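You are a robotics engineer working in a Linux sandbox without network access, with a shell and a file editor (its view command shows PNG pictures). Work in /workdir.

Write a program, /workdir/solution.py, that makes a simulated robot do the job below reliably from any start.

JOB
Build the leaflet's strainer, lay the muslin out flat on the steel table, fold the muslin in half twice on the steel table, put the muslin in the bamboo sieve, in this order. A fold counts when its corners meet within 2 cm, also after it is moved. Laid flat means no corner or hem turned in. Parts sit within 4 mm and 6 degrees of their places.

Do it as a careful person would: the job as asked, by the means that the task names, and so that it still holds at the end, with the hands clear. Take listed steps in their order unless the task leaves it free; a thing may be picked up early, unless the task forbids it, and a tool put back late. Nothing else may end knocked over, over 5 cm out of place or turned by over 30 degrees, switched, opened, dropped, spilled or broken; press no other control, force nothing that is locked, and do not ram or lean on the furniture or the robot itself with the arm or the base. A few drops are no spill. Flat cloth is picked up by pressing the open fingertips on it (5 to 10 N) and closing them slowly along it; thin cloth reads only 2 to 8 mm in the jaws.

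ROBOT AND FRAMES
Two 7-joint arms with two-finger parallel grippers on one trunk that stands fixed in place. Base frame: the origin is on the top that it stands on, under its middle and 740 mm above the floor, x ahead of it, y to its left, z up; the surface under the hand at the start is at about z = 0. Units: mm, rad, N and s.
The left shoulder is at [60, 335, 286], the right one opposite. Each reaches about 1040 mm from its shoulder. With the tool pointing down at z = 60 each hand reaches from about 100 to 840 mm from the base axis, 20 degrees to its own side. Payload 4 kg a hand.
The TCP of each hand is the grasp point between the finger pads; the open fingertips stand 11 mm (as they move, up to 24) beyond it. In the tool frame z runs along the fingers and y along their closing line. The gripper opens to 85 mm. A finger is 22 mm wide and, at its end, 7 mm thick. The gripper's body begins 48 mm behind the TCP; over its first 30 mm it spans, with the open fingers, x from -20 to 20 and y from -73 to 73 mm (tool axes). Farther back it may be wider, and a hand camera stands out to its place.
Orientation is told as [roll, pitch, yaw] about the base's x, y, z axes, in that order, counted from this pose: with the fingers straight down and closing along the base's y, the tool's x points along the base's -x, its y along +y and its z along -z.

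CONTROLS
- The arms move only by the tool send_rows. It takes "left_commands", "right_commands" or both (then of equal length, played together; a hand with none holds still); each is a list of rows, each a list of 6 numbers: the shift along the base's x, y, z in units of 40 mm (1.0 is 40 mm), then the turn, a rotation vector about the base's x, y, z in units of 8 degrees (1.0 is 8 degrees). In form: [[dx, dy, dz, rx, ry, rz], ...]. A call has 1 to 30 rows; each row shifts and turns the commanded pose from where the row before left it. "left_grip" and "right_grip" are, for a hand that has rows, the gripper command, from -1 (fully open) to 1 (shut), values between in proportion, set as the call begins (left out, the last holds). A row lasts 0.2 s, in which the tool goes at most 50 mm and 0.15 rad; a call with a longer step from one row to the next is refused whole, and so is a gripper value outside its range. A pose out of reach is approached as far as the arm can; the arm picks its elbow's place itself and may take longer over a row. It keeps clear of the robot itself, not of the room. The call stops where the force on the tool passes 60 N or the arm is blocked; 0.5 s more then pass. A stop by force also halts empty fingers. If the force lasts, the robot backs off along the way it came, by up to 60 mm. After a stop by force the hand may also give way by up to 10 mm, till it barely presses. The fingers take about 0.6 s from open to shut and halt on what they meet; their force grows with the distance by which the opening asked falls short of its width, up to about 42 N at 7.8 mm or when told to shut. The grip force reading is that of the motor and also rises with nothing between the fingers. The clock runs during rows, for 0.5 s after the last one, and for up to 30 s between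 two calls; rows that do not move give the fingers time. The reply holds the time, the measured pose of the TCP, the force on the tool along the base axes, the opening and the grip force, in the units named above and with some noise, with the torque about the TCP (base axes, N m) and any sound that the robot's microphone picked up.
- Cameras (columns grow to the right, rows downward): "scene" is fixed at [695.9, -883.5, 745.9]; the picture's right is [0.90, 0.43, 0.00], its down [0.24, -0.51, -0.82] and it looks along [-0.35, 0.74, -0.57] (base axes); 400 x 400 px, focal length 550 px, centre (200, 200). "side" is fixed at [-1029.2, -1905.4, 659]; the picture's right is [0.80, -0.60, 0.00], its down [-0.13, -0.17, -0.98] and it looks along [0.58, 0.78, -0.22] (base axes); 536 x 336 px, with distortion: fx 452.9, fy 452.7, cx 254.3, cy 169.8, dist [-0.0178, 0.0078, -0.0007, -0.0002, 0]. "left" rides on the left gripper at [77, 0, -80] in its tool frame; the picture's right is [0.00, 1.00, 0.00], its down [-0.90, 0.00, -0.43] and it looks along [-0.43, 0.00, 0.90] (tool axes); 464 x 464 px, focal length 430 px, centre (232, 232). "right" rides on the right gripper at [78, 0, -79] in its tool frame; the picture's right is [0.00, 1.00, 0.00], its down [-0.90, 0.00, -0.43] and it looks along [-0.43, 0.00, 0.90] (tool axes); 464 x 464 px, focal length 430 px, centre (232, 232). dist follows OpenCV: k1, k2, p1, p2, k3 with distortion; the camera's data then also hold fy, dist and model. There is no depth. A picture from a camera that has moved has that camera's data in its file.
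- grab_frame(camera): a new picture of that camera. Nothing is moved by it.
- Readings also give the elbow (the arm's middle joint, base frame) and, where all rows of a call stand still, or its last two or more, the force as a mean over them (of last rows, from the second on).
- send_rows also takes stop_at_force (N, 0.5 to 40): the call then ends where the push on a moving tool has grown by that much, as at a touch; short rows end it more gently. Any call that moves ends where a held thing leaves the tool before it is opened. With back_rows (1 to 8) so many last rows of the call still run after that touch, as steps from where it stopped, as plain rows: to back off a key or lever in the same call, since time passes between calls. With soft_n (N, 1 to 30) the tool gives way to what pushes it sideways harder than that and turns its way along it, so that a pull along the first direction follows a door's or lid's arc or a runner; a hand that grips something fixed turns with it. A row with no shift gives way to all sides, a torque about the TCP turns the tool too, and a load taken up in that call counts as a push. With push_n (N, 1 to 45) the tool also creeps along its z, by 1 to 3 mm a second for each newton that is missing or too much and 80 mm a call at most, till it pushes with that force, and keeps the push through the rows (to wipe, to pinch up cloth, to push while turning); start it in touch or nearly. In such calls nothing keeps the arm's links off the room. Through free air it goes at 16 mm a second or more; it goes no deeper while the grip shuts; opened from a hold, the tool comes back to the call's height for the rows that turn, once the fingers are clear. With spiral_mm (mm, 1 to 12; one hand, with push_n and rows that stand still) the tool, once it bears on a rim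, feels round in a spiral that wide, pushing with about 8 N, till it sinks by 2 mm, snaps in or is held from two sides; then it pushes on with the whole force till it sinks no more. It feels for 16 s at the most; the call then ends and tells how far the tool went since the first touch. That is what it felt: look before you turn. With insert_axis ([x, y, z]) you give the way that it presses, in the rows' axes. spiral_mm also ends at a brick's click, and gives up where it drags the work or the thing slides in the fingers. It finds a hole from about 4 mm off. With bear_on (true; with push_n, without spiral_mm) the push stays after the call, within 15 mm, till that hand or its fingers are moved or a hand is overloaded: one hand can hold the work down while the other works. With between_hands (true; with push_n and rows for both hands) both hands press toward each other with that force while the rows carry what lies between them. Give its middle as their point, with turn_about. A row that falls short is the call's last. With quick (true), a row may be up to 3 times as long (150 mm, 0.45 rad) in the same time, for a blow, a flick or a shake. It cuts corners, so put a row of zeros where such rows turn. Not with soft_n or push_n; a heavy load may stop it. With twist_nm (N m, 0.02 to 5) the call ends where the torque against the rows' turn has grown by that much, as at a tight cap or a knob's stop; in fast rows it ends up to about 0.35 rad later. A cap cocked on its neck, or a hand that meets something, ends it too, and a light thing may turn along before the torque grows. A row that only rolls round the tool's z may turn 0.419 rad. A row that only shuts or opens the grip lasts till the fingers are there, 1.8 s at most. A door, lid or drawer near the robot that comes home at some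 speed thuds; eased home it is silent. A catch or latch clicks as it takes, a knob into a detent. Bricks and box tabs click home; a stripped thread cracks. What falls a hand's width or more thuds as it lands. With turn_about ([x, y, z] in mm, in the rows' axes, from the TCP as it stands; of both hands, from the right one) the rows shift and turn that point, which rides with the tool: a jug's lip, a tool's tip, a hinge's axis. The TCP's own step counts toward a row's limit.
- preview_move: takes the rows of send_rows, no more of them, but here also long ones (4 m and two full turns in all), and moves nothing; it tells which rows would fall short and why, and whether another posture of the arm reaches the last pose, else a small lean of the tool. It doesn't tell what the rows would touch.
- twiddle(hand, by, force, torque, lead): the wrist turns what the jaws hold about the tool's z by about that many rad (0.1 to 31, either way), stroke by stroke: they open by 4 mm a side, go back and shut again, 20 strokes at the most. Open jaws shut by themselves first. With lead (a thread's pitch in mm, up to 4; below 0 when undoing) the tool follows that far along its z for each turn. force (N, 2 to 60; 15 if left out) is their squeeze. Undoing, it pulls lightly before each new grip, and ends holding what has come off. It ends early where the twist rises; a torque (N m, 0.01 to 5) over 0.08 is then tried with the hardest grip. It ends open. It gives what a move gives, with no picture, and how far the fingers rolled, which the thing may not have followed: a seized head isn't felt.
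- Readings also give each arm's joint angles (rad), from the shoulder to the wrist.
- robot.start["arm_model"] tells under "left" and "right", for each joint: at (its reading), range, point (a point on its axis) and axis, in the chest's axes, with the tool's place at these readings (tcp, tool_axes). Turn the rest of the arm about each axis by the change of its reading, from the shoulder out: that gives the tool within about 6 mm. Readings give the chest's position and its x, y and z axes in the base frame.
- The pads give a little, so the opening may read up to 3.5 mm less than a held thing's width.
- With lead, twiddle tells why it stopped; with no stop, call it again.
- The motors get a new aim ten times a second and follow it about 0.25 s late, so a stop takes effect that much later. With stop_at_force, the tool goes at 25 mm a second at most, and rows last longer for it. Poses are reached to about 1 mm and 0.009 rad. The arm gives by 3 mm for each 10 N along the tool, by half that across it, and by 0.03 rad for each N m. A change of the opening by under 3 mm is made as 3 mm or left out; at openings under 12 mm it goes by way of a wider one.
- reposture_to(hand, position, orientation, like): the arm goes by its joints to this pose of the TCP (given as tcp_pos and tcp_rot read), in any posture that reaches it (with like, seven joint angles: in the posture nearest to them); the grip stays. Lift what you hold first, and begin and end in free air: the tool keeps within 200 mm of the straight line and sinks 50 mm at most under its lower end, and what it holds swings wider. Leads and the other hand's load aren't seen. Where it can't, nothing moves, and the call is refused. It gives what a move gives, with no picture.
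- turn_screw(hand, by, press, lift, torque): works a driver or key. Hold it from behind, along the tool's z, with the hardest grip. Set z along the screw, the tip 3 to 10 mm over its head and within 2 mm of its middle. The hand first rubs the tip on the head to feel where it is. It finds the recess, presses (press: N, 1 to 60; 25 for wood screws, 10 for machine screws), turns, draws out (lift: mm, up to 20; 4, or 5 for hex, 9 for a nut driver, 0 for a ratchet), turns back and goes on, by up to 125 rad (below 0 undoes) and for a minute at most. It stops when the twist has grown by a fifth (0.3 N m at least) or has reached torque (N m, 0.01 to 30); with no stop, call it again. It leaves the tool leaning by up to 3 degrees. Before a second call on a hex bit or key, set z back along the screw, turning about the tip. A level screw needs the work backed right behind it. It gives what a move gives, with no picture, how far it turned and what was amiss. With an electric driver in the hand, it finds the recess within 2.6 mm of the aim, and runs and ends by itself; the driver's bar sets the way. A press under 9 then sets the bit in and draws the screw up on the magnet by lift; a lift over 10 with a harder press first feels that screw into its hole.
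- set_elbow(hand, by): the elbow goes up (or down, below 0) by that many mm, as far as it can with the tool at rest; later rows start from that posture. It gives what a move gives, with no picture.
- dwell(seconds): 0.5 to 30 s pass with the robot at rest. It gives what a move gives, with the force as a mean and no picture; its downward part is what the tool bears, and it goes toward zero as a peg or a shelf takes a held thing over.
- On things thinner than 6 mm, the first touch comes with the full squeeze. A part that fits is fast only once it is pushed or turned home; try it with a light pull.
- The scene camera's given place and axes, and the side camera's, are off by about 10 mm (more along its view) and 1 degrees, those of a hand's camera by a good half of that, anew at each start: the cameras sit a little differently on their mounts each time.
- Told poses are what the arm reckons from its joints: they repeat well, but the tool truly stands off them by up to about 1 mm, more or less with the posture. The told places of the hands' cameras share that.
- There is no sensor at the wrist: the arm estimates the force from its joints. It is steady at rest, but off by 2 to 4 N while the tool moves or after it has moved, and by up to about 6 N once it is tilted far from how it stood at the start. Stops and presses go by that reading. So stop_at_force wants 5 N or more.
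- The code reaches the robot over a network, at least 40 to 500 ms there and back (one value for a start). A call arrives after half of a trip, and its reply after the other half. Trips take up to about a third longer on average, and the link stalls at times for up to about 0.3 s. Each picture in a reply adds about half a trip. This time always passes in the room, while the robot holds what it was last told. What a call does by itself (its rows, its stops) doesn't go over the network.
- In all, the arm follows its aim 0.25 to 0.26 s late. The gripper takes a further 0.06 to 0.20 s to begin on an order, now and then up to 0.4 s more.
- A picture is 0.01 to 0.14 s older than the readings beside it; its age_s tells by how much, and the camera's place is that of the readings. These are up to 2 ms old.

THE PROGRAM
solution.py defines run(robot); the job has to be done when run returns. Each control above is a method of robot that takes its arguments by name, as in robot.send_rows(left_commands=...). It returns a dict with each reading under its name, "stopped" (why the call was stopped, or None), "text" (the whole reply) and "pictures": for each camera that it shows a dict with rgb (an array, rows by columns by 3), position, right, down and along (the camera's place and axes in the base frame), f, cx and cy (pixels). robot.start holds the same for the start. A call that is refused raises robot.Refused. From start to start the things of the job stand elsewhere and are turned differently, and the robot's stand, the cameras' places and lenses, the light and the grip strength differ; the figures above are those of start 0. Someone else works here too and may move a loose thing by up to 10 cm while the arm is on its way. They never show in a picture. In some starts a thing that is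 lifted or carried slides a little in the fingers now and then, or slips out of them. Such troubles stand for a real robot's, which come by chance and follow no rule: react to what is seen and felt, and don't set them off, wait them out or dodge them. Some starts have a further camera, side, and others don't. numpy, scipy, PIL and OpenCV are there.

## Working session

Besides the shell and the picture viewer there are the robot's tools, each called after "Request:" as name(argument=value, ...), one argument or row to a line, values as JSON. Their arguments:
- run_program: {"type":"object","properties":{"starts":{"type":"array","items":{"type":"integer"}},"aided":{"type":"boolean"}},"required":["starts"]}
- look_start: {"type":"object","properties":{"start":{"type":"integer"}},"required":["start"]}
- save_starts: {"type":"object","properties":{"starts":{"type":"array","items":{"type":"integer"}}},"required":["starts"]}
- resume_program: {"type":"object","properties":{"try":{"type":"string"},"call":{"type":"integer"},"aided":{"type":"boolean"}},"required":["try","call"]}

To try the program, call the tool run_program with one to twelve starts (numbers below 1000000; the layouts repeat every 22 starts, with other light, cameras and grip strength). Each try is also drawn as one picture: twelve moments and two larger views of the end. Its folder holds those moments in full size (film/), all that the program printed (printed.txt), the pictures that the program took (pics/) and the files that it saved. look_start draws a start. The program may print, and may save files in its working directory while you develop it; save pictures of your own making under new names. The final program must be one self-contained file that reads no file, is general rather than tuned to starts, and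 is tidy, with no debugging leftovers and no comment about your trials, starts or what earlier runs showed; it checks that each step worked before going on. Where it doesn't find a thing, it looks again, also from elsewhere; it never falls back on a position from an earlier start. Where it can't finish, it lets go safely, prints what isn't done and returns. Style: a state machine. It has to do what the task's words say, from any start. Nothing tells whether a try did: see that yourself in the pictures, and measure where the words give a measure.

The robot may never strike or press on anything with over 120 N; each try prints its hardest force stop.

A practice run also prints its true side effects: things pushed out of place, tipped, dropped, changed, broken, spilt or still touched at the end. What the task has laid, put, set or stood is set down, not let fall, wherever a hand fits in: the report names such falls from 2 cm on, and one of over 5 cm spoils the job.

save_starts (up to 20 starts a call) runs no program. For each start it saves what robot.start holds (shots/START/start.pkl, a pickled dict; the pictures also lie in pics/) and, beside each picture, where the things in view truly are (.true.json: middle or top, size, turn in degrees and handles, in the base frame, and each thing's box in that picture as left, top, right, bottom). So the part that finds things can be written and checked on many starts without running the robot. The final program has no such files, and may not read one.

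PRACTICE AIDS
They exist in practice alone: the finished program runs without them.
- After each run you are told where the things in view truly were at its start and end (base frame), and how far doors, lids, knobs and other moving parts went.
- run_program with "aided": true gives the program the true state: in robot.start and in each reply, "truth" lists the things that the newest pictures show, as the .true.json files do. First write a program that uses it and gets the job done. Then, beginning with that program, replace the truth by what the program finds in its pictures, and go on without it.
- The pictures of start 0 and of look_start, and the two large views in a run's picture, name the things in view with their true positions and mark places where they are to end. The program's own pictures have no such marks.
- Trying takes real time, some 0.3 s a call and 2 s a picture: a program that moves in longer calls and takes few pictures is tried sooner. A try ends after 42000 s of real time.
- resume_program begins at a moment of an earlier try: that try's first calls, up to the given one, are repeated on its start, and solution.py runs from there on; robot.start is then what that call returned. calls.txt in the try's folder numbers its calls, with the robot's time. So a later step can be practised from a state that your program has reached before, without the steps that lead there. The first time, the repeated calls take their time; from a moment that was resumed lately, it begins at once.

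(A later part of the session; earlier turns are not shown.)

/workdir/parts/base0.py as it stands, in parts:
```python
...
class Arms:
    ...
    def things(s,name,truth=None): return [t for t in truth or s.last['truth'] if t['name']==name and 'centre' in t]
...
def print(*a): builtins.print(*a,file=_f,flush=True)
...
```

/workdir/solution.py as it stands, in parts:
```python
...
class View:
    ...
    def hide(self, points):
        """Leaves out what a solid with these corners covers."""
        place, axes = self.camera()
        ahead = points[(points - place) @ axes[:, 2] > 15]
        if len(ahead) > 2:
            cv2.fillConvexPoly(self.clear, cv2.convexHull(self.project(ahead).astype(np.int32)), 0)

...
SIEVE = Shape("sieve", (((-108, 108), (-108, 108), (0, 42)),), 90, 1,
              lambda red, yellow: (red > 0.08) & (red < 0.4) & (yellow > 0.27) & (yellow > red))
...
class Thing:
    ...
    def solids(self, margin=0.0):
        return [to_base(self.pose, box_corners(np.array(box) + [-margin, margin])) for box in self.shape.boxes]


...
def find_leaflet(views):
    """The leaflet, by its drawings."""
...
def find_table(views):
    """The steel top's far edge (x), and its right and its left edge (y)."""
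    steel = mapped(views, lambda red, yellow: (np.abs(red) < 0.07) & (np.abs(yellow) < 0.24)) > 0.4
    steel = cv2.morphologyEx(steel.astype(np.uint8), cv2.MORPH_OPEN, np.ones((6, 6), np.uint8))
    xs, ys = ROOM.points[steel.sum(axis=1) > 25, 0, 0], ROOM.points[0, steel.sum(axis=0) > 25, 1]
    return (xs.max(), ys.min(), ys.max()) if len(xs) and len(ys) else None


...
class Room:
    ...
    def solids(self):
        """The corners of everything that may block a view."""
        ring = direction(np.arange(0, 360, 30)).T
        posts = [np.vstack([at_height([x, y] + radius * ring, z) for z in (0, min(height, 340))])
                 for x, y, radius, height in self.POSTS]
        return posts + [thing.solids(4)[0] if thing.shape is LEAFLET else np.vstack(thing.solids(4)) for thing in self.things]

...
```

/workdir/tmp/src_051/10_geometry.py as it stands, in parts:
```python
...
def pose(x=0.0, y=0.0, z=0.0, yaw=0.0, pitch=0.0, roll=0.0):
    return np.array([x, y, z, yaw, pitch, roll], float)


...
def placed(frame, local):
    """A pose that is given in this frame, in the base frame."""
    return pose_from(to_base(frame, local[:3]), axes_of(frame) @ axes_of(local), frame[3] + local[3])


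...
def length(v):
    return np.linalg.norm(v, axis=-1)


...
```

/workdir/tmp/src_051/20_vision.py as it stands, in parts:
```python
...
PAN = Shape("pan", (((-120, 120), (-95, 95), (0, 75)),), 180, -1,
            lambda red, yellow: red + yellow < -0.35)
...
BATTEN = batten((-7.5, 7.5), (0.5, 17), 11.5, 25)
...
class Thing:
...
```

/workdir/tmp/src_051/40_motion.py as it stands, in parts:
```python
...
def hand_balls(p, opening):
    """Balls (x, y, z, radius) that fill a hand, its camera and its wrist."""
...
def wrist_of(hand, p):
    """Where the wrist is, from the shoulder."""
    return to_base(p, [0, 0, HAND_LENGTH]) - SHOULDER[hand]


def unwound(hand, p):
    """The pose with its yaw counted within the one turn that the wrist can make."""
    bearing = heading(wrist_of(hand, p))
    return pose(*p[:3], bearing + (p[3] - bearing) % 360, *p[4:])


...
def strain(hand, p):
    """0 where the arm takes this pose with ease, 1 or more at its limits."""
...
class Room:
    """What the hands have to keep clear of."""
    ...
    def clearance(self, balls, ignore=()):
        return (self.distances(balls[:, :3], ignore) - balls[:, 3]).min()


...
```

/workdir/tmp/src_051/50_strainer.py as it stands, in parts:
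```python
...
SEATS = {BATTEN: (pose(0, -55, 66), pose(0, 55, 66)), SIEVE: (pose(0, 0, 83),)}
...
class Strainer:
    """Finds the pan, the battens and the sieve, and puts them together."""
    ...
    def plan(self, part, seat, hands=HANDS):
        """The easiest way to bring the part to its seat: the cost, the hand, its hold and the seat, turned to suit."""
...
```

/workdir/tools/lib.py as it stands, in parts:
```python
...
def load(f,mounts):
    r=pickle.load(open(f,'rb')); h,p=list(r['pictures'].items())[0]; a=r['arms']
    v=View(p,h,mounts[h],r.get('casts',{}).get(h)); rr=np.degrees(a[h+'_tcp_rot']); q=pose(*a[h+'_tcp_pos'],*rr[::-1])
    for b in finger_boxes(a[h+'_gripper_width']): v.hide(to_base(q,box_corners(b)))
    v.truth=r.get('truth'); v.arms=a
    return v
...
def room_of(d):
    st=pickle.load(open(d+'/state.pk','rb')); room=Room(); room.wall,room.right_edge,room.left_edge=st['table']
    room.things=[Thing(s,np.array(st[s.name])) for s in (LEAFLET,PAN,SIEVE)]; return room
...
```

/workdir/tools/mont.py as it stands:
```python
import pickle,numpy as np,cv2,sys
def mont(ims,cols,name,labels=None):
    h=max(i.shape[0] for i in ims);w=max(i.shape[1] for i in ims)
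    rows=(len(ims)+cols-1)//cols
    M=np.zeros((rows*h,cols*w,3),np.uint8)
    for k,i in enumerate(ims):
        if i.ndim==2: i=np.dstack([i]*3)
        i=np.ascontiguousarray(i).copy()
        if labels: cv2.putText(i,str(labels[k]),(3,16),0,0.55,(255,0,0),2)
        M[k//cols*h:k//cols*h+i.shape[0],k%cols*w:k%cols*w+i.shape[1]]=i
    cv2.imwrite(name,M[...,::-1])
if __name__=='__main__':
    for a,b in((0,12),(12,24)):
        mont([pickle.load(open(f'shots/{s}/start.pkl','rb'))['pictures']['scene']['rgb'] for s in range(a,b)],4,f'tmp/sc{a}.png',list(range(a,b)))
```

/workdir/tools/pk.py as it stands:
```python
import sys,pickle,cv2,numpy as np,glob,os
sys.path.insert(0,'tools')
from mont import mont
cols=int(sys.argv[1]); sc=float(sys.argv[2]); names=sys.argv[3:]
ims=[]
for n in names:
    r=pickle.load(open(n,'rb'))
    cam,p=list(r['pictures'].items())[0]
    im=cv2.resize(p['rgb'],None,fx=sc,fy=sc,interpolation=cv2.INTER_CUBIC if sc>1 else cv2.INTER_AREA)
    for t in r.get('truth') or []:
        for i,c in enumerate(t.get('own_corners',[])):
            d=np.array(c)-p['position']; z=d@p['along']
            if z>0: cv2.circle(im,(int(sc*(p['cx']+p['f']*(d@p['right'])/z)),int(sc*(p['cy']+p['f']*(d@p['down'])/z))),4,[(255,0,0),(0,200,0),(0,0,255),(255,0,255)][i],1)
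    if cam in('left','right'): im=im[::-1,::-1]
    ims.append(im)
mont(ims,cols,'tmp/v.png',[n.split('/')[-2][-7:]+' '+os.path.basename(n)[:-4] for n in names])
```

View /workdir/tmp/v.png

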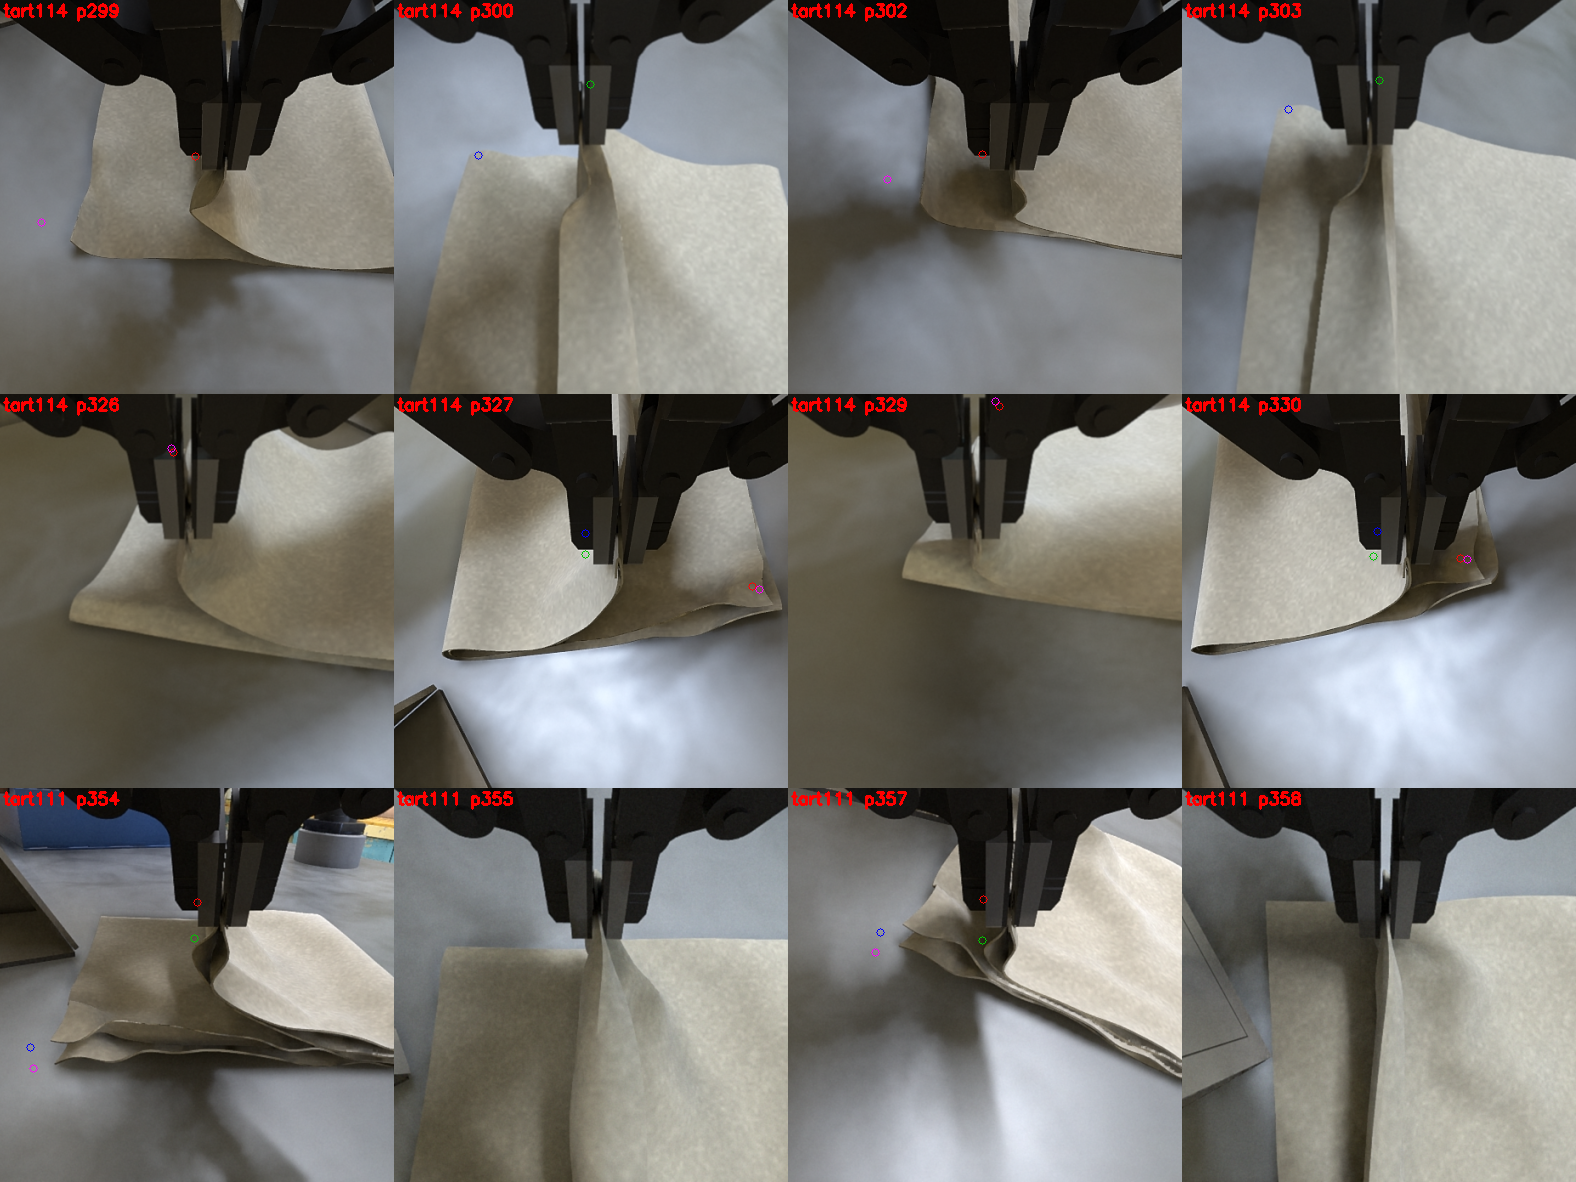

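```bash
cd /workdir && grep -h -B1 "FLAT 0" runs/04[89]*/log.txt runs/051*/log.txt | grep LOOK | sed -E 's/^\[[^]]*\] LOOK . //; s/\[\(\[\[.*\]\], /  /' | cut -c1-170; diff tmp/src_051/60_courses.py src/60_courses.py | grep '^<' | cut -c1-200; cat tools/t_rig.py tools/lib.py
```

```text
0.96 [308.4 315.1 308.6 302. ] [0.6 4.9 6.8 7.8] [346.3 183.9]   18.0, 0.96, [291, 305, 310, 311, 421, 438])]
0.98 [313.3 309.3 314.1 311.4] [ 6.7  2.8  2.5 10.9] [318.9 142. ]   24.0, 0.98, [295, 296, 310, 310, 422, 433])]
0.95 [303.1 302.4 315.5 311.3] [5.8 8.  0.4 2.3] [314.1 173. ]   18.0, 0.96, [297, 302, 305, 309, 419, 437])]
0.95 [306.4 310.3 307.8 309.9] [7.9 6.  7.6 9.3] [248.6 -31.9]   11.0, 0.96, [294, 303, 305, 310, 428, 429])]
0.96 [307.8 309.9 312.5 307.9] [2.1 6.  7.5 1.2] [315.   20.2]   11.0, 0.96, [304, 305, 306, 307, 428, 437])]
0.96 [312.9 301.2 310.2 314.5] [9.7 1.2 4.7 3.6] [317.3 139.3]   11.0, 0.96, [303, 304, 310, 313, 432, 437])]
0.97 [311.6 308.2 315.5 307.2] [0.6 7.6 6.  6.1] [313.6 122.6]   14.0, 0.97, [304, 307, 308, 312, 433, 437])]
0.96 [315.1 304.9 305.6 312.6] [ 8.1 13.3  3.4  5.7] [299.1 -13.1]   9.0, 0.96, [300, 300, 303, 310, 418, 439])]
0.96 [307.9 300.3 319.8 310.7] [0.6 8.  6.9 5.6] [313.6 173.7]   12.0, 0.96, [303, 304, 312, 314, 434, 438])]
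0.93 [308.7 296.6 303.9 308.5] [15.6  2.4  1.7  0.9] [286.5 241.6]   12.0, 0.93, [289, 290, 301, 302, 406, 430])]
0.96 [310.1 309.7 310.2 307.5] [9.3 5.3 7.1 2.4] [333.2 187.7]   15.0, 0.96, [297, 301, 304, 304, 416, 437])]
0.97 [314.8 309.  311.1 314.8] [9.5 4.2 8.2 9.6] [322.5 144. ]   17.0, 0.97, [294, 299, 307, 310, 423, 431])]
0.96 [314.2 307.1 310.4 307.5] [8.7 8.5 0.5 7.9] [312.  130.8]   11.0, 0.96, [300, 304, 304, 306, 424, 434])]
0.95 [308.9 310.1 313.6 300.8] [11.1  6.4 10.7  6. ] [326.6 125.7]   13.0, 0.96, [298, 300, 301, 303, 424, 426])]
0.95 [312.4 311.9 304.6 306.9] [1.6 9.8 7.1 4.6] [335.7 182.4]   12.0, 0.96, [304, 304, 306, 308, 429, 435])]
0.96 [305.8 309.3 312.6 308.1] [1.3 3.5 6.3 9. ] [353.8 146.6]   19.0, 0.96, [298, 302, 303, 306, 425, 430])]
0.95 [310.5 301.4 305.7 310.4] [9.7 4.3 0.9 0.6] [340.4 213.4]   10.0, 0.95, [304, 306, 307, 309, 432, 434])]
0.95 [308.3 308.1 301.4 310. ] [10.5  4.   6.9  6.4] [328.6 -18.7]   14.0, 0.95, [289, 292, 301, 304, 404, 433])]
0.96 [309.2 306.8 309.2 312.5] [7.9 6.4 7.6 9.9] [301.4 183.3]   18.0, 0.96, [297, 298, 301, 311, 420, 433])]
0.96 [313.5 308.  310.5 304.8] [5.2 7.1 6.  8.8] [356.8 214. ]   20.0, 0.96, [299, 302, 305, 307, 425, 432])]
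0.97 [313.  308.7 314.3 309.2] [10.7  2.6  3.8  5.8] [240.  -57.5]   23.0, 0.97, [294, 299, 301, 306, 417, 431])]
0.95 [296.3 309.9 317.4 309.6] [ 7.1  6.   6.9 10.9] [316.8 188.9]   16.0, 0.95, [297, 304, 306, 306, 415, 442])]
0.96 [318.7 306.1 303.7 311. ] [8.6 9.4 0.9 3.4] [310.7 209.2]   18.0, 0.96, [301, 303, 303, 305, 423, 434])]
0.96 [310.8 307.8 312.7 309.8] [ 8.8 10.3  8.2  7.5] [355.1 143.7]   14.0, 0.97, [301, 301, 301, 302, 420, 432])]
0.95 [310.6 309.1 302.5 305.8] [2.6 4.1 0.9 1.8] [352.5 185.7]   19.0, 0.95, [301, 302, 303, 310, 430, 430])]
0.97 [309.2 309.2 314.2 306.7] [3.3 4.5 7.  5.2] [356.  167.6]   21.0, 0.97, [299, 300, 302, 302, 417, 433])]
0.96 [306.2 313.7 314.1 306.3] [ 2.2 13.4  7.5  3.1] [330.2 189.7]   20.0, 0.97, [297, 298, 305, 310, 420, 435])]
< LAYING = ((-234, 330, 0), (-69, 150, 0), (96, 34, 20), (140, 8, 20))
< def folding(corners, stack):
<     """The way of the first two corners over to the other two."""
<     start, span, grip = edge_grip(a, b, stack)
<     end = placed(edge_pose(d, c), pose(-stack.flap - SHORT))
<     way = pose(*(end - start)[:3], wrap(end[YAW] - start[YAW]))
<     arc = ((0.04, 24, 0), (0.25, 76, 0), (0.48, 100, 0), (0.68, 86, 0), (0.88, 48, 5), (1, 18, 20))
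<     return [grip] + [line(start + share * way + pose(z=z, pitch=tilt), span) for share, z, tilt in arc]
<                       [(corners, STACKS[0])] + [(np.roll(halved(corners), k, axis=0), STACKS[1]) for k in (1, 3)])
# dry run of solution.py's muslin actions on logged pictures, with arms that just arrive
import sys,os,glob,time,pickle
os.chdir('/workdir/tmp')
src=open('/workdir/tools/lib.py').read().replace("for f in sorted(glob.glob('/workdir/src/[1-8]*.py'))","for f in ['/workdir/solution.py']")
exec(src)
def note(*a): print(*[round(float(x),2) if isinstance(x,(float,np.floating)) else re.sub(r'np.float64|\n','',str(x))[:60] for x in a])
RNG=np.random.default_rng(int(sys.argv[3]) if len(sys.argv)>3 else 0)
d=glob.glob(f'/workdir/runs/{sys.argv[1]}')[0]; room=room_of(d)
class FR:
    def grab_frame(s,**k): pass
class FA(Arms):
    def __init__(s): s.room=room; s.P=dict(PARKED); s.readings={'stopped':None}; s.robot=FR(); s.rows=0
    def pose(s,h): return s.P[h].copy()
    def opening(s,h): return 2
    def force(s,h): return np.zeros(3)
    def play(s,paths,*a,**k): s.P.update({h:p[-1] for h,p in paths.items()}); s.rows+=max(map(len,paths.values()))+4
    def travel(s,goals,opening=None): s.move(s.route(goals,opening))
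    def look(s,h): return VS[h=='right']
L=[l for l in open(d+'/log.txt') if ' LOOK ' in l]; files=sorted(glob.glob(d+'/p*.pkl')); M=Muslin(FA(),room)
for a in sys.argv[2].split(','):
    j,f,act=a.split(':'); l=L[int(j)]; n=int(l[1:].split()[0]); k=int(l.split('LOOK ')[1].split()[0])
    VS=[loadc(x,room) for x in [x for x in files if int(x.split('/p')[-1][:-4])<=n][-k:]]
    M.outline=find_cloth(VS,room); M.place=M.outline.middle; M.folds=int(f); M.misses=1; M.way=np.array([.6,.8]); t=time.time(); M.arms.rows=0
    getattr(M,act)(*[room.things[2]]*(act=='stow')); print('--',act,'cpu',round(time.time()-t),'robot',M.arms.rows//5)
import glob,pickle,sys,time
sys.path.insert(0,'/workdir/tools')
from mont import mont
for f in sorted(glob.glob('/workdir/src/[1-8]*.py')): exec(compile(open(f).read(),f,'exec'))
np.set_printoptions(precision=1,suppress=True,linewidth=200)
def load(f,mounts):
    r=pickle.load(open(f,'rb')); h,p=list(r['pictures'].items())[0]; a=r['arms']
    v=View(p,h,mounts[h],r.get('casts',{}).get(h)); rr=np.degrees(a[h+'_tcp_rot']); q=pose(*a[h+'_tcp_pos'],*rr[::-1])
    for b in finger_boxes(a[h+'_gripper_width']): v.hide(to_base(q,box_corners(b)))
    v.truth=r.get('truth'); v.arms=a
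    return v
def draw(v,things,sc=1):
    im=cv2.resize(v.rgb.astype(np.uint8),None,fx=sc,fy=sc,interpolation=cv2.INTER_CUBIC)
    m=cv2.resize(v.clear,im.shape[1::-1])==0; im[m]=im[m]//2+np.array([0,60,0],np.uint8)
    for t in things:
        P,_=outline_points(t,v)
        for p in v.project(to_base(t.pose,P)): cv2.circle(im,tuple(int(x) for x in np.clip((p+.5)*sc,-1e4,1e4)),0 if sc<1.5 else 1,(0,255,0),-1)
    return im
def loadp(f):
    r=pickle.load(open(f,'rb')); return load(f,r['mounts'])
def tr(v,name): return [t for t in v.truth if name in t['name'] and 'centre' in t]
def room_of(d):
    st=pickle.load(open(d+'/state.pk','rb')); room=Room(); room.wall,room.right_edge,room.left_edge=st['table']
    room.things=[Thing(s,np.array(st[s.name])) for s in (LEAFLET,PAN,SIEVE)]; return room
def loadc(f,room):
    v=loadp(f); a=v.arms; o=OTHER[v.hand]; q=pose(*a[o+'_tcp_pos'],*np.degrees(a[o+'_tcp_rot'])[::-1])
    for *c,r in hand_balls(q,a[o+'_gripper_width']): v.hide(c+box_corners([(-r,r)]*3)@v.told_axes.T)
    return v
def ortho(views,o,c=None,half=260,cell=1.6):
    c=np.round(o.middle if c is None else c); G=Grid(tuple(c-half),tuple(c+half),cell)
    ms=[(sample(v.balanced,v.project(at_height(G.points,2))),v.from_above(v.warmth,G,2)[1]) for v in views]
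    im=ms[0][0]*0.5
    for a,s in ms[::-1]: im[s]=a[s]
    im=np.clip(im,0,255).astype(np.uint8); P=lambda p:tuple(np.round(G.pixel(p)).astype(int).tolist())
    if o is not None:
        for p in o.points[::2]: cv2.circle(im,P(p),0,(0,255,0),-1)
        for p in o.hidden: cv2.circle(im,P(p),1,(255,128,0),-1)
        for t in o.tips: cv2.line(im,P(t.place),P(t.place+t.outward*(170-t.angle)/3),(255,255,0),1)
    for t in tr(views[0],'muslin') if views[0].truth else []:
        for i,q in enumerate(t.get('own_corners',[])): cv2.circle(im,P(q),4,[(255,0,0),(0,200,0),(0,0,255),(255,0,255)][i],1)
    return im[::-1,::-1].copy()
```

```bash
cd /workdir && python3 - <<'E'
import glob,re,numpy as np
np.set_printoptions(precision=0,suppress=True,linewidth=200)
for f in sorted(glob.glob('runs/04[2-9]*/log.txt')+glob.glob('runs/051*/log.txt')):
    L=open(f).read().split('\n'); last=None; on=False; out=[]
    for l in L:
        m=re.search(r'\[\((\[\[.*\]\]), ([\d.]+)',l)
        if 'STATE STOW' in l: on=True; out=[last]
        if m:
            C=np.array(eval(m[1])); D=np.linalg.norm(C[:,None]-C,axis=2).max(); H=np.linalg.norm((C[:,None]-C)[...,:2],axis=2).max()
            last=f'{l.split("] ")[1].split()[0]} {D:.0f}/{H:.0f} z{C[:,2]-(87 if "END" in l else 0)}'
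            if on: out.append(last)
        if 'END' in l and on: break
    if on and len(out)>1: print(f[5:17],' | '.join(out[:3]))
E
```

```text
042_start46/ LOOK 31/27 z[ 1 19  8  9] | END 31/22 z[ 2 26  5  9]
042_start49/ LOOK 38/38 z[4 1 1 4] | END 47/47 z[10  1  1  6]
042_start50/ LOOK 151/151 z[ 8 16 16 15] | END 37/36 z[13 10 17 14]
042_start51/ LOOK 154/154 z[21 12  2  5] | END 69/69 z[15 14  1  7]
042_start52/ LOOK 30/28 z[17  5  8  4] | END 41/38 z[20  7  5  3]
042_start54/ LOOK 29/28 z[ 1 13 11  5] | END 32/31 z[ 1 11  7  1]
042_start55/ LOOK 24/10 z[23 12  1  1] | END 20/17 z[14 12  1  1]
042_start56/ LOOK 25/21 z[ 8  1 21  9] | END 35/33 z[ 5  1 17  6]
042_start57/ LOOK 29/24 z[ 4  1  2 18] | END 31/28 z[ 4  1  3 17]
042_start58/ LOOK 43/35 z[30  1  1 26] | END 126/124 z[16  6 40 60]
046_start59/ LOOK 84/84 z[ 1  5  1 14] | hang 110/100 z[101 149 150 105] | END 119/116 z[ 1  3  1 26]
046_start61/ LOOK 60/60 z[ 1 15  1  1] | hang 98/93 z[160 140 128 124] | END 80/79 z[15  5  2  3]
046_start64/ LOOK 137/137 z[1 1 1 1] | hang 42/42 z[148 158 165 163] | END 40/40 z[2 3 2 1]
046_start65/ LOOK 35/35 z[ 5  2 14  7] | hang 39/35 z[128 158 155 144] | END 37/37 z[15  1 21 10]
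046_start67/ LOOK 48/47 z[ 2 17  6 12] | hang 83/33 z[120 135 136 200] | END 75/75 z[ 4 17  6  7]
048_start83/ LOOK 23/23 z[1 7 1 1] | END 21/20 z[ 1 11  3  2]
048_start85/ LOOK 16/16 z[ 9 11  9  9] | END 137/136 z[ 1  4 11 22]
048_start86/ LOOK 58/49 z[ 9 40  3  9] | END 161/160 z[ 4 15  1  1]
048_start88/ LOOK 28/20 z[ 2  1 22  7] | END 209/209 z[2 0 1 4]
048_start90/ LOOK 39/38 z[12 15  4  5] | END 66/66 z[ 5 15  1  3]
048_start95/ LOOK 23/17 z[20 19  3  2] | END 239/237 z[  6   3 -26  41]
049_start102 LOOK 69/69 z[2 8 7 1] | END 64/63 z[2 1 9 3]
049_start103 LOOK 49/48 z[ 7 14 12  1] | END 42/41 z[ 3 19 12  1]
049_start105 LOOK 126/126 z[3 4 1 2] | END 77/77 z[ 0 27  1  3]
049_start106 LOOK 47/36 z[34  5  9  2] | END 112/112 z[1 4 3 2]
049_start96/ LOOK 52/52 z[3 8 1 1] | END 51/51 z[1 7 1 1]
049_start97/ LOOK 44/38 z[ 6 24  1  2] | END 38/38 z[12 19  1  1]
049_start98/ LOOK 70/69 z[ 8  3 12  8] | END 70/69 z[-79 -84 -75 -79]
051_start104 LOOK 34/33 z[ 1  1  9 15] | j 33/31 z[ 1  1 12 13] | END 59/59 z[1 1 2 2]
051_start108 LOOK 22/17 z[19 14  1  3] | j 21/14 z[20 16  1  3] | END 22/19 z[14 12  1  4]
051_start112 LOOK 44/41 z[ 1  4 24  8] | j 55/54 z[ 1  3 14  4] | END 40/39 z[ 1  2 12 16]
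051_start114 LOOK 13/7 z[ 5 16 13  7] | j 12/8 z[ 3 12 12  3] | END 17/15 z[ 1 13  8  1]
051_start116 LOOK 36/32 z[ 2 16 21 14] | j 38/36 z[ 2 16 15 13] | END 35/33 z[ 2 15 14 13]
051_start117 LOOK 35/34 z[20 13 13  4] | j 37/36 z[18 12 11  4] | END 50/49 z[11  8 11  1]
```

```bash
cd /workdir && grep -n -B12 -A16 -m1 "met something" runs/051_start113/log.txt | cut -c1-330; grep -h -B2 "met something" runs/04*/log.txt | cut -c1-260 | head -20
```

```text
3-[1 t6 r4]    ! reposture_to []
4-[2 t12 r8]    ! reposture_to []
5-[16 t35 r31]    ! reposture_to []
6-[17 t40 r34]    ! reposture_to []
7-[19 t40 r42] STATE INSPECT
8-[21 t56 r52]    ! reposture_to []
9-[23 t68 r62]    ! reposture_to []
10-[26 t72 r67] panfit [ 339.8 -369.6   -0.    -0.2   -0.    -0. ] 2.0 0.91
11-[26 t72 r67] pan [ 339.8 -369.6   -0.    -0.2   -0.    -0. ] [] [([340.0, -370.0, 38.0], 0.0, 0)] [([441.0, 201.0, 13.0], -97.0, 0), ([594.0, 263.0, 13.0], -97.0, 0), ([253.0, 229.0, 21.0], 81.0, 0)]
12-[26 t72 r67] STATE ADD_BATTEN
13-[37 t94 r89] examine [484.2 392.8 271.2 283.3 191.4] [([441.0, 201.0, 13.0], -97.0, 0), ([594.0, 263.0, 13.0], -97.0, 0)]
14-[39 t98 r92] close up 0.75 1.0
15:[41 t103 r96] SETBACK the fingers met something above the batten
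16-[42 t105 r98] STATE INSPECT
17-[46 t113 r106] panfit [ 339.6 -369.8   -0.    -0.2   -0.    -0. ] 2.0 0.91
18-[46 t113 r106] pan [ 339.6 -369.8   -0.    -0.2   -0.    -0. ] [] [([340.0, -370.0, 38.0], 0.0, 0)] [([451.0, 109.0, 13.0], -96.0, 0), ([594.0, 263.0, 13.0], -97.0, 0), ([253.0, 229.0, 21.0], 81.0, 0)]
19-[46 t113 r106] STATE ADD_BATTEN
20-[57 t132 r125] examine [496.9 378.6 332.6 352.3 231.5] [([451.0, 109.0, 13.0], -96.0, 0), ([594.0, 263.0, 13.0], -97.0, 0)]
21-[59 t136 r129] close up 0.75 1.0
22-[67 t159 r155] held [(([ 339.7, -425.4,  118.1,   -0. ,    0.5,    0. ]), (0.94)), (([ 339.7, -425.4,  118.1,   -0. ,    0.5,    0. ]), (0.94))] expected [ 339.5 -425.4  115.1   -0.     0.     0. ] pan [ 339.8 -369.8] 0.93 [([340.0, -426.0, 129.0], 180.0, 0), ([594.0, 263.0, 13.0], -97.0, 0), ([253.0, 229.0, 21.0], 81.0, 0)]
23-[70 t164 r161] touched right [ 339.2 -424.6   90.2  179.8    0.5    0. ] True [ 0.4 -0.8  2.4  0.1 -0.3 -0. ] [ 0.7 -0.1 -0.3] [([340.0, -425.0, 79.0], 180.0, 0), ([594.0, 263.0, 13.0], -97.0, 0), ([253.0, 229.0, 21.0], 81.0, 0)]
24-[72 t167 r164] STATE INSPECT
25-[76 t175 r171] panfit [ 339.6 -369.8   -0.    -0.2   -0.    -0. ] 1.84 0.94
26-[76 t175 r171] pan [ 339.6 -369.8   -0.    -0.2   -0.    -0. ] [(([ 338.9, -425. ,   67.4,   -0.2,   -0.1,    0. ]), (0.8))] [([340.0, -370.0, 38.0], 0.0, 0)] [([340.0, -425.0, 79.0], 180.0, 0), ([594.0, 263.0, 13.0], -97.0, 0), ([253.0, 229.0, 21.0], 81.0, 0)]
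27-[76 t175 r171] STATE ADD_BATTEN
28-[87 t199 r194] examine [447.7 387.7 307.7 365.3 234.4] [([340.0, -425.0, 79.0], 180.0, 0), ([594.0, 263.0, 13.0], -97.0, 0)]
29-[88 t203 r198]    ! send_rows ['right hand out of reach, approached as far as the arm can: row 11 (row 11: joint 4 at its end (1 is at the shoulder); short by 2.0 mm and 0.10 rad)']
30-[88 t203 r198] SETBACK the right hand fell short of its place
31-[89 t205 r200]    ! send_rows ['right hand out of reach, approached as far as the arm can: row 2 (row 2: joint 4 at its end (1 is at the shoulder); short by 24.0 mm and 0.0 rad)']
[140 t283 r299] examine [298.5] [([341.0, -425.0, 79.0], 0.0, 0), ([340.0, -316.0, 79.0], 180.0, 0)]
[142 t286 r302] close up 0.24 0.99
[144 t290 r305] SETBACK the fingers met something above the sieve
--
[35 t80 r132] examine [481.2 388.1 253.8 268.6] [([460.0, 294.0, 13.0], -87.0, 0), ([596.0, 264.0, 13.0], -66.0, 0)]
[37 t86 r143] close up 0.69 0.9
[39 t90 r151] SETBACK the fingers met something above the batten
--
[36 t80 r99] examine [489.3 381.7 305.2 328.1] [([436.0, 286.0, 13.0], -112.0, 0), ([594.0, 298.0, 13.0], 58.0, 0)]
[38 t83 r103] close up 0.72 0.99
[40 t87 r106] SETBACK the fingers met something above the batten
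--
[54 t128 r151] examine [415.1 352.3 199.1 201.4] [([383.0, 233.0, 13.0], -85.0, 0), ([590.0, 238.0, 13.0], -44.0, 0)]
[56 t134 r156] close up 0.73 0.99
[58 t137 r159] SETBACK the fingers met something above the batten
--
[75 t177 r199] examine [402.3 351.4 194.8 200.7] [([383.0, 233.0, 13.0], -85.0, 0), ([590.0, 238.0, 13.0], -44.0, 0)]
[77 t182 r204] close up 0.73 0.99
[79 t186 r208] SETBACK the fingers met something above the batten
--
```

```bash
cd /workdir && for f in runs/04[6-9]*/log.txt runs/051*/log.txt; do grep -B3 "fell short of its" $f | head -5 | cut -c1-300 | sed "s|^|${f:5:12} |"; done | head -50
```

```text
047_start73/ [377 t888 r1894] STATE ASSESS
047_start73/ [379 t896 r1900]    ! send_rows ['left hand out of reach, approached as far as the arm can: row 1 (row 1: joint 6, 7 at its end (1 is at the shoulder); short by 3.0 mm and 0.03 rad)']
047_start73/ [380 t898 r1902]    ! reposture_to []
047_start73/ [380 t898 r1902] SETBACK the left hand fell short of its place
048_start91/ [158 t334 r827] stretch 0 155.86 [2.3, 1.6]
048_start91/ [161 t341 r882] STATE ASSESS
048_start91/ [162 t346 r888]    ! send_rows ['left hand out of reach, approached as far as the arm can: row 22 (row 22: joint 6, 7 at its end (1 is at the shoulder); short by 13.0 mm and 0.10 rad)']
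048_start91/ [162 t346 r888] SETBACK the left hand fell short of its place
049_start101 [292 t768 r2313] PASS 1
049_start101 [296 t780 r2341] stroke None left [331.8 312.4  25.  193.5  -6.    0. ] [-0.6 -1.   2.9 -0.3 -0.  -0.3] [ 1.5 -2.6 -0.9] [-1.1 -1.3 18.4]
049_start101 [297 t782 r2349] STATE ASSESS
049_start101 [298 t785 r2361] SETBACK the left hand fell short of its place
051_start113 [76 t175 r171] STATE ADD_BATTEN
051_start113 [87 t199 r194] examine [447.7 387.7 307.7 365.3 234.4] [([340.0, -425.0, 79.0], 180.0, 0), ([594.0, 263.0, 13.0], -97.0, 0)]
051_start113 [88 t203 r198]    ! send_rows ['right hand out of reach, approached as far as the arm can: row 11 (row 11: joint 4 at its end (1 is at the shoulder); short by 2.0 mm and 0.10 rad)']
051_start113 [88 t203 r198] SETBACK the right hand fell short of its place
051_start113 --
```

```bash
cd /workdir && cat > tools/t_reach.py <<'E'
exec(open('/workdir/tools/lib.py').read())
import json
def note(*a):pass
def holds_of(shape):
    for flip, pitch in itertools.product((0, 180), (0, 10, -10, 20, -20, 28, -28)):
        tips = 24 * np.cos(np.radians(pitch)) + 11 * abs(np.sin(np.radians(pitch)))
        yield from (pose(x, 0, tips + 3, flip, pitch) for x in XS)
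room=Room(); room.wall=700; S=Strainer(None,room); S.pan=Thing(PAN,pose(340,-370)); room.things=[S.pan]
for b in ((594,263,0,-97),(594,330,0,-97),(594,298,0,58),(590,238,0,-44),(590,300,0,-44),(500,380,0,-30)):
  for XS in ((0,20,-20,40,-40),(0,20,-20,40,-40,70,-70)):
    out=[]
    for seat in SEATS[BATTEN]:
        t=Thing(BATTEN,pose(*b)); c,h,hold,tu=S.plan(t,seat); pk=unwound(h,placed(t.pose,hold)); pt=unwound(h,placed(placed(S.pan.pose,tu),hold))
        out.append(f'{c:.2f} {h} {hold[0]:.0f} {hold[4]:.0f} {strain(h,pk+pose(z=115)):.2f} {strain(h,pt+pose(z=50)):.2f}')
    print(b,len(XS),out)
E
python3 tools/t_reach.py; sed -n '/^88 /p' runs/051_start113/calls.txt; python3 - <<'E'
import pickle,glob
for f in sorted(glob.glob('/workdir/runs/051_start113/p*.pkl'))[-3:]:
    r=pickle.load(open(f,'rb')); print(r['arms']['right_tcp_pos'],r['arms']['right_tcp_rot'],r['arms']['right_joint angles'])
E
sed -n 32,44p runs/051_start113/log.txt | cut -c1-250
```

```text
(594, 263, 0, -97) 5 ['0.34 right 0 -28 0.47 0.00', '0.20 left 0 20 0.00 0.23']
(594, 263, 0, -97) 7 ['0.34 right 0 -28 0.47 0.00', '0.20 left 0 20 0.00 0.23']
(594, 330, 0, -97) 5 ['1.02 right 40 -28 0.82 0.00', '0.20 left 0 -20 0.00 0.23']
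(594, 330, 0, -97) 7 ['0.73 right 70 -28 0.28 0.00', '0.20 left 0 -20 0.00 0.23']
(594, 298, 0, 58) 5 ['1.28 right 0 28 0.41 0.94', '0.17 left 0 20 0.00 0.23']
(594, 298, 0, 58) 7 ['1.28 right 0 28 0.41 0.94', '0.17 left 0 20 0.00 0.23']
(590, 238, 0, -44) 5 ['12.56 left -40 28 0.00 2.32', '0.16 left 0 20 0.00 0.23']
(590, 238, 0, -44) 7 ['11.63 left -70 28 0.00 2.24', '0.16 left 0 20 0.00 0.23']
(590, 300, 0, -44) 5 ['12.56 left -40 28 0.00 2.32', '0.16 left 0 20 0.00 0.23']
(590, 300, 0, -44) 7 ['11.63 left -70 28 0.00 2.24', '0.16 left 0 20 0.00 0.23']
(500, 380, 0, -30) 5 ['12.54 left -40 28 0.00 2.32', '0.14 left 0 20 0.00 0.23']
(500, 380, 0, -30) 7 ['11.62 left -70 28 0.00 2.24', '0.14 left 0 20 0.00 0.23']
88 203.4 s send_rows
[563.6, 251.3, 225.4] [-0.005, 0.451, -2.735] [0.892, 0.935, -0.155, 0.745, 0.396, 1.096, -0.668]
[339.7, -450.0, 340.2] [0.0, 0.448, -1.567] [-0.78, 0.18, -0.047, 1.653, -0.319, 1.62, 2.34]
[339.3, -227.5, 264.5] [0.005, -0.468, -1.576] [0.305, 0.269, -0.508, 1.843, 0.449, 1.438, 0.6]
[89 t205 r200] STATE INSPECT
[91 t217 r209]    ! reposture_to []
[94 t221 r214] panfit [ 339.7 -369.6   -0.    -0.3   -0.    -0. ] 1.85 0.94
[94 t221 r214] pan [ 339.7 -369.6   -0.    -0.3   -0.    -0. ] [(([ 339.1, -424.7,   67.2,   -0.2,    0. ,    0. ]), (0.8))] [([340.0, -370.0, 38.0], 0.0, 0)] [([340.0, -425.0, 79.0], 180.0, 0), ([594.0, 263.0, 13.0], -97.0, 0), ([253.0, 229.0, 21.0]
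[94 t221 r214] STATE ADD_BATTEN
[105 t245 r237] examine [441.8 388.1 303.3 343.9 235.1] [([340.0, -425.0, 79.0], 180.0, 0), ([594.0, 263.0, 13.0], -97.0, 0)]
[106 t249 r241]    ! send_rows ['right hand out of reach, approached as far as the arm can: row 11 (row 11: joint 4 at its end (1 is at the shoulder); short by 2.0 mm and 0.07 rad)']
[106 t249 r241] SETBACK the right hand fell short of its place
[107 t251 r243]    ! send_rows ['right hand out of reach, approached as far as the arm can: row 2 (row 2: joint 4 at its end (1 is at the shoulder); short by 24.0 mm and 0.0 rad)']
[107 t251 r243] STATE INSPECT
[111 t262 r254] panfit [ 339.6 -369.6   -0.    -0.2   -0.    -0. ] 1.85 0.95
[111 t262 r254] pan [ 339.6 -369.6   -0.    -0.2   -0.    -0. ] [(([ 338.8, -424.8,   67.4,   -0.2,   -0.1,    0. ]), (0.79))] [([340.0, -370.0, 38.0], 0.0, 0)] [([340.0, -425.0, 79.0], 180.0, 0), ([594.0, 263.0, 13.0], -97.0, 0), ([253.0, 229.0, 21.
[111 t262 r254] STATE ADD_BATTEN
```

```bash
cd /workdir && cat >> tools/t_reach.py <<'E'
print()
room=room_of('runs/048_start91'); print(room.things[0].pose, room.wall); S=Strainer(None,room); S.pan=room.things[1]; room.things=room.things[:2]
for XS in ((0,20,-20,40,-40),(0,20,-20,40,-40,70,-70)):
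    t=Thing(BATTEN,pose(594,263,0,-97))
    for hands in (['left'],['right']):
        c,h,hold,tu=S.plan(t,SEATS[BATTEN][1],hands); pk=unwound(h,placed(t.pose,hold)); pt=unwound(h,placed(placed(S.pan.pose,tu),hold))
        print(f'{c:.2f} {h} {hold} {strain(h,pk+pose(z=115)):.2f} {strain(h,pt+pose(z=50)):.2f}',room.clearance(hand_balls(pk,32)),length(wrist_of(h,pk+pose(z=75))))
E
python3 tools/t_reach.py | tail -5; grep -m3 "pan \[" runs/048_start91/log.txt | cut -c1-300;  grep "touched" runs/048_start91/log.txt | cut -c1-100
```

```text
[ 494.  -122.     0.     1.5   26.     0. ] 731.0
0.20 left [ 0.   0.  29.3  0.  20.   0. ] 0.00 0.25 38.30542683392157 561.2058327779603
0.47 right [  0.    0.   29.4 180.  -28.    0. ] 0.47 0.00 6.989120330047719 693.3333244314875
0.20 left [ 0.   0.  29.3  0.  20.   0. ] 0.00 0.25 38.30542683392157 561.2058327779603
0.47 right [  0.    0.   29.4 180.  -28.    0. ] 0.47 0.00 6.989120330047719 693.3333244314875
[24 t54 r65] pan [ 340.5 -370.4   -0.    -0.     0.     0. ] [] [([340.0, -370.0, 38.0], 0.0, 0)] [([441.0, 201.0, 13.0], -97.0, 0), ([594.0, 263.0, 13.0], -97.0, 0), ([253.0, 229.0, 21.0], 81.0, 0)]
[45 t96 r122] held [(([ 339.7, -425. ,  115.9,   -0.4,    0. ,   -0.3]), (0.86)), (([ 339.7, -425. ,  115.9,   -0.4,    0. ,   -0.3]), (0.86))] expected [ 340.  -425.   115.7   -0.4    0.1   -0.3] pan [ 340.2 -370.4] 0.9 [([340.0, -424.0, 130.0], 180.0, 0), ([594.0, 263.0, 13.0], -97.0, 0), ([253.0,
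[54 t110 r139] pan [ 340.6 -370.3    0.    -0.     0.     0. ] [(([ 340.2, -425.7,   67.1,    0.1,    0.1,    0. ]), (0.78))] [([340.0, -370.0, 38.0], 0.0, 0)] [([340.0, -425.0, 79.0], -180.0, 0), ([594.0, 263.0, 13.0], -97.0, 0), ([253.0, 229.0, 21.0], 81.0, 0)]
[48 t101 r128] touched right [ 340.9 -425.2   92.9  180.1    0.    -0.4] False [-0.5 -0.3 -1.5  0.1 
[78 t160 r203] touched left [ 339.3 -315.8   98.8  179.8   19.6   -0.5] False [-0.2 -0.  -1.1  0.1  
[107 t214 r270] touched right [ 340.5 -475.2  116.9  180.    -0.    -1.8] False [ 0.5 -0.1  0.5 -0.3
```

```bash
cd /workdir && cat > tmp/t.py <<'E'
exec(open('/workdir/tools/lib.py').read())
fs=sorted(glob.glob('runs/051_start113/p*.pkl')); m=pickle.load(open(fs[12],'rb'))['mounts']
views=[load(f,m) for f in fs[:10]]; L=find_leaflet(views); print(L.pose)
for v in views: v.hide(L.solids(8)[0])
T=find_table(views); print(T)
room=Room(); room.wall=T[0]; S=Strainer(None,room); S.pan=Thing(PAN,pose(340,-370)); t=Thing(BATTEN,pose(594,263,0,-97)); room.things=[L,S.pan,t,Thing(SIEVE,pose(253,229,0,81))]
for seat in SEATS[BATTEN]:
  for hands in (['left'],['right']): print(S.plan(t,seat,hands))
E
python3 tmp/t.py; grep -n "seats = self.free_seats" -A8 runs/051_start113/solution.py | cut -c1-200
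```

```text
[ 494.  -122.     0.     1.5   26.     0. ]
(np.float64(644.0), np.float64(-503.0), np.float64(397.0))
(np.float64(14.930506583493553), 'left', array([40. ,  0. , 29.4,  0. , 28. ,  0. ]), array([   0.,  -55.,   66., -180.,    0.,    0.]))
(np.float64(2.845446917329704), 'right', array([ 40. ,   0. ,  29.4, 180. , -28. ,   0. ]), array([   0.,  -55.,   66., -360.,    0.,    0.]))
(np.float64(2.9296831490251902), 'left', array([40. ,  0. , 29.3,  0. , 20. ,  0. ]), array([   0.,   55.,   66., -180.,    0.,    0.]))
(np.float64(2.845446917329704), 'right', array([ 40. ,   0. ,  29.4, 180. , -28. ,   0. ]), array([   0.,   55.,   66., -360.,    0.,    0.]))
1050:        seats = self.free_seats(shape)
1051-        parts = [part for part in self.parts[shape] if not any(self.sits(part, seat) for seat in SEATS[shape])]
1052-        if not parts:
1053-            raise Setback(f"no loose {shape.name} is in view")
1054-        pairings = [[(part, self.plan(part, seat)) for part, seat in zip(parts, order)] for order in itertools.permutations(seats)]
1055-        pairing = min(pairings, key=lambda pairs: sum(plan[0] for _, plan in pairs))
1056-        part, (_, hand, hold, seat) = min(pairing, key=lambda pair: pair[0].pose[0] - 10 * pair[0].pose[2])
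1057-        self.arms.park(OTHER[hand])
1058-        self.examine(hand, part)
```

```bash
cd /workdir && python3 - <<'E'
import glob,pickle,collections
D=collections.defaultdict(dict)
for f in sorted(glob.glob('runs/0[3-5]*/state.pk')):
    s=int(f.split('start')[1].split('/')[0]); st=pickle.load(open(f,'rb'))
    if 'table' in st: D[s%22][s]=tuple(int(x) for x in st['table'])
for k in sorted(D): print(k,' '.join(f'{s}:{t[0]},{t[2]}' for s,t in D[k].items()))
E
python3 tools/pk.py 4 0.7 runs/051_start113/p00{4,5,7,8}.pkl $(ls runs/048_start91/p*.pkl | head -4)
```

```text
0 22:731,400 44:728,400 66:728,400 88:725,400 110:731,400
1 45:680,499 67:680,499 111:680,499
2 24:731,505 46:728,400 68:728,400 90:728,400 112:728,400
3 25:728,400 47:683,475 69:731,403 91:731,400
4 26:728,448 70:731,448 92:731,448 114:722,448
5 27:731,448 49:731,451 71:728,451 93:710,448 115:731,451
6 28:728,451 50:731,451 72:728,448 94:731,451 116:731,448
7 29:731,451 51:725,451 73:728,448 95:731,451 117:731,448
8 30:728,451 52:731,448 96:728,448
9 31:728,400 53:725,400 75:722,400 97:731,400
10 32:728,448 54:728,448 76:728,451 98:722,448
11 33:728,451 55:728,451 77:731,451 99:728,451
12 34:731,451 56:725,451 78:731,451 100:731,451
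13 35:731,451 57:728,451 79:731,448 101:728,448
14 14:731,451 36:728,448 58:722,451 80:731,451 102:731,451
15 37:731,400 59:728,400 81:731,400 103:731,400
16 38:731,451 60:701,451 82:728,448 104:731,448
17 39:731,451 61:728,451 83:728,451 105:728,448
18 40:728,400 62:728,400 84:731,400 106:728,400
19 41:731,448 63:728,451 85:728,451 107:731,451
20 42:680,400 64:674,400 86:680,400 108:680,400
21 43:731,448 65:728,448 87:731,448 109:704,451
```

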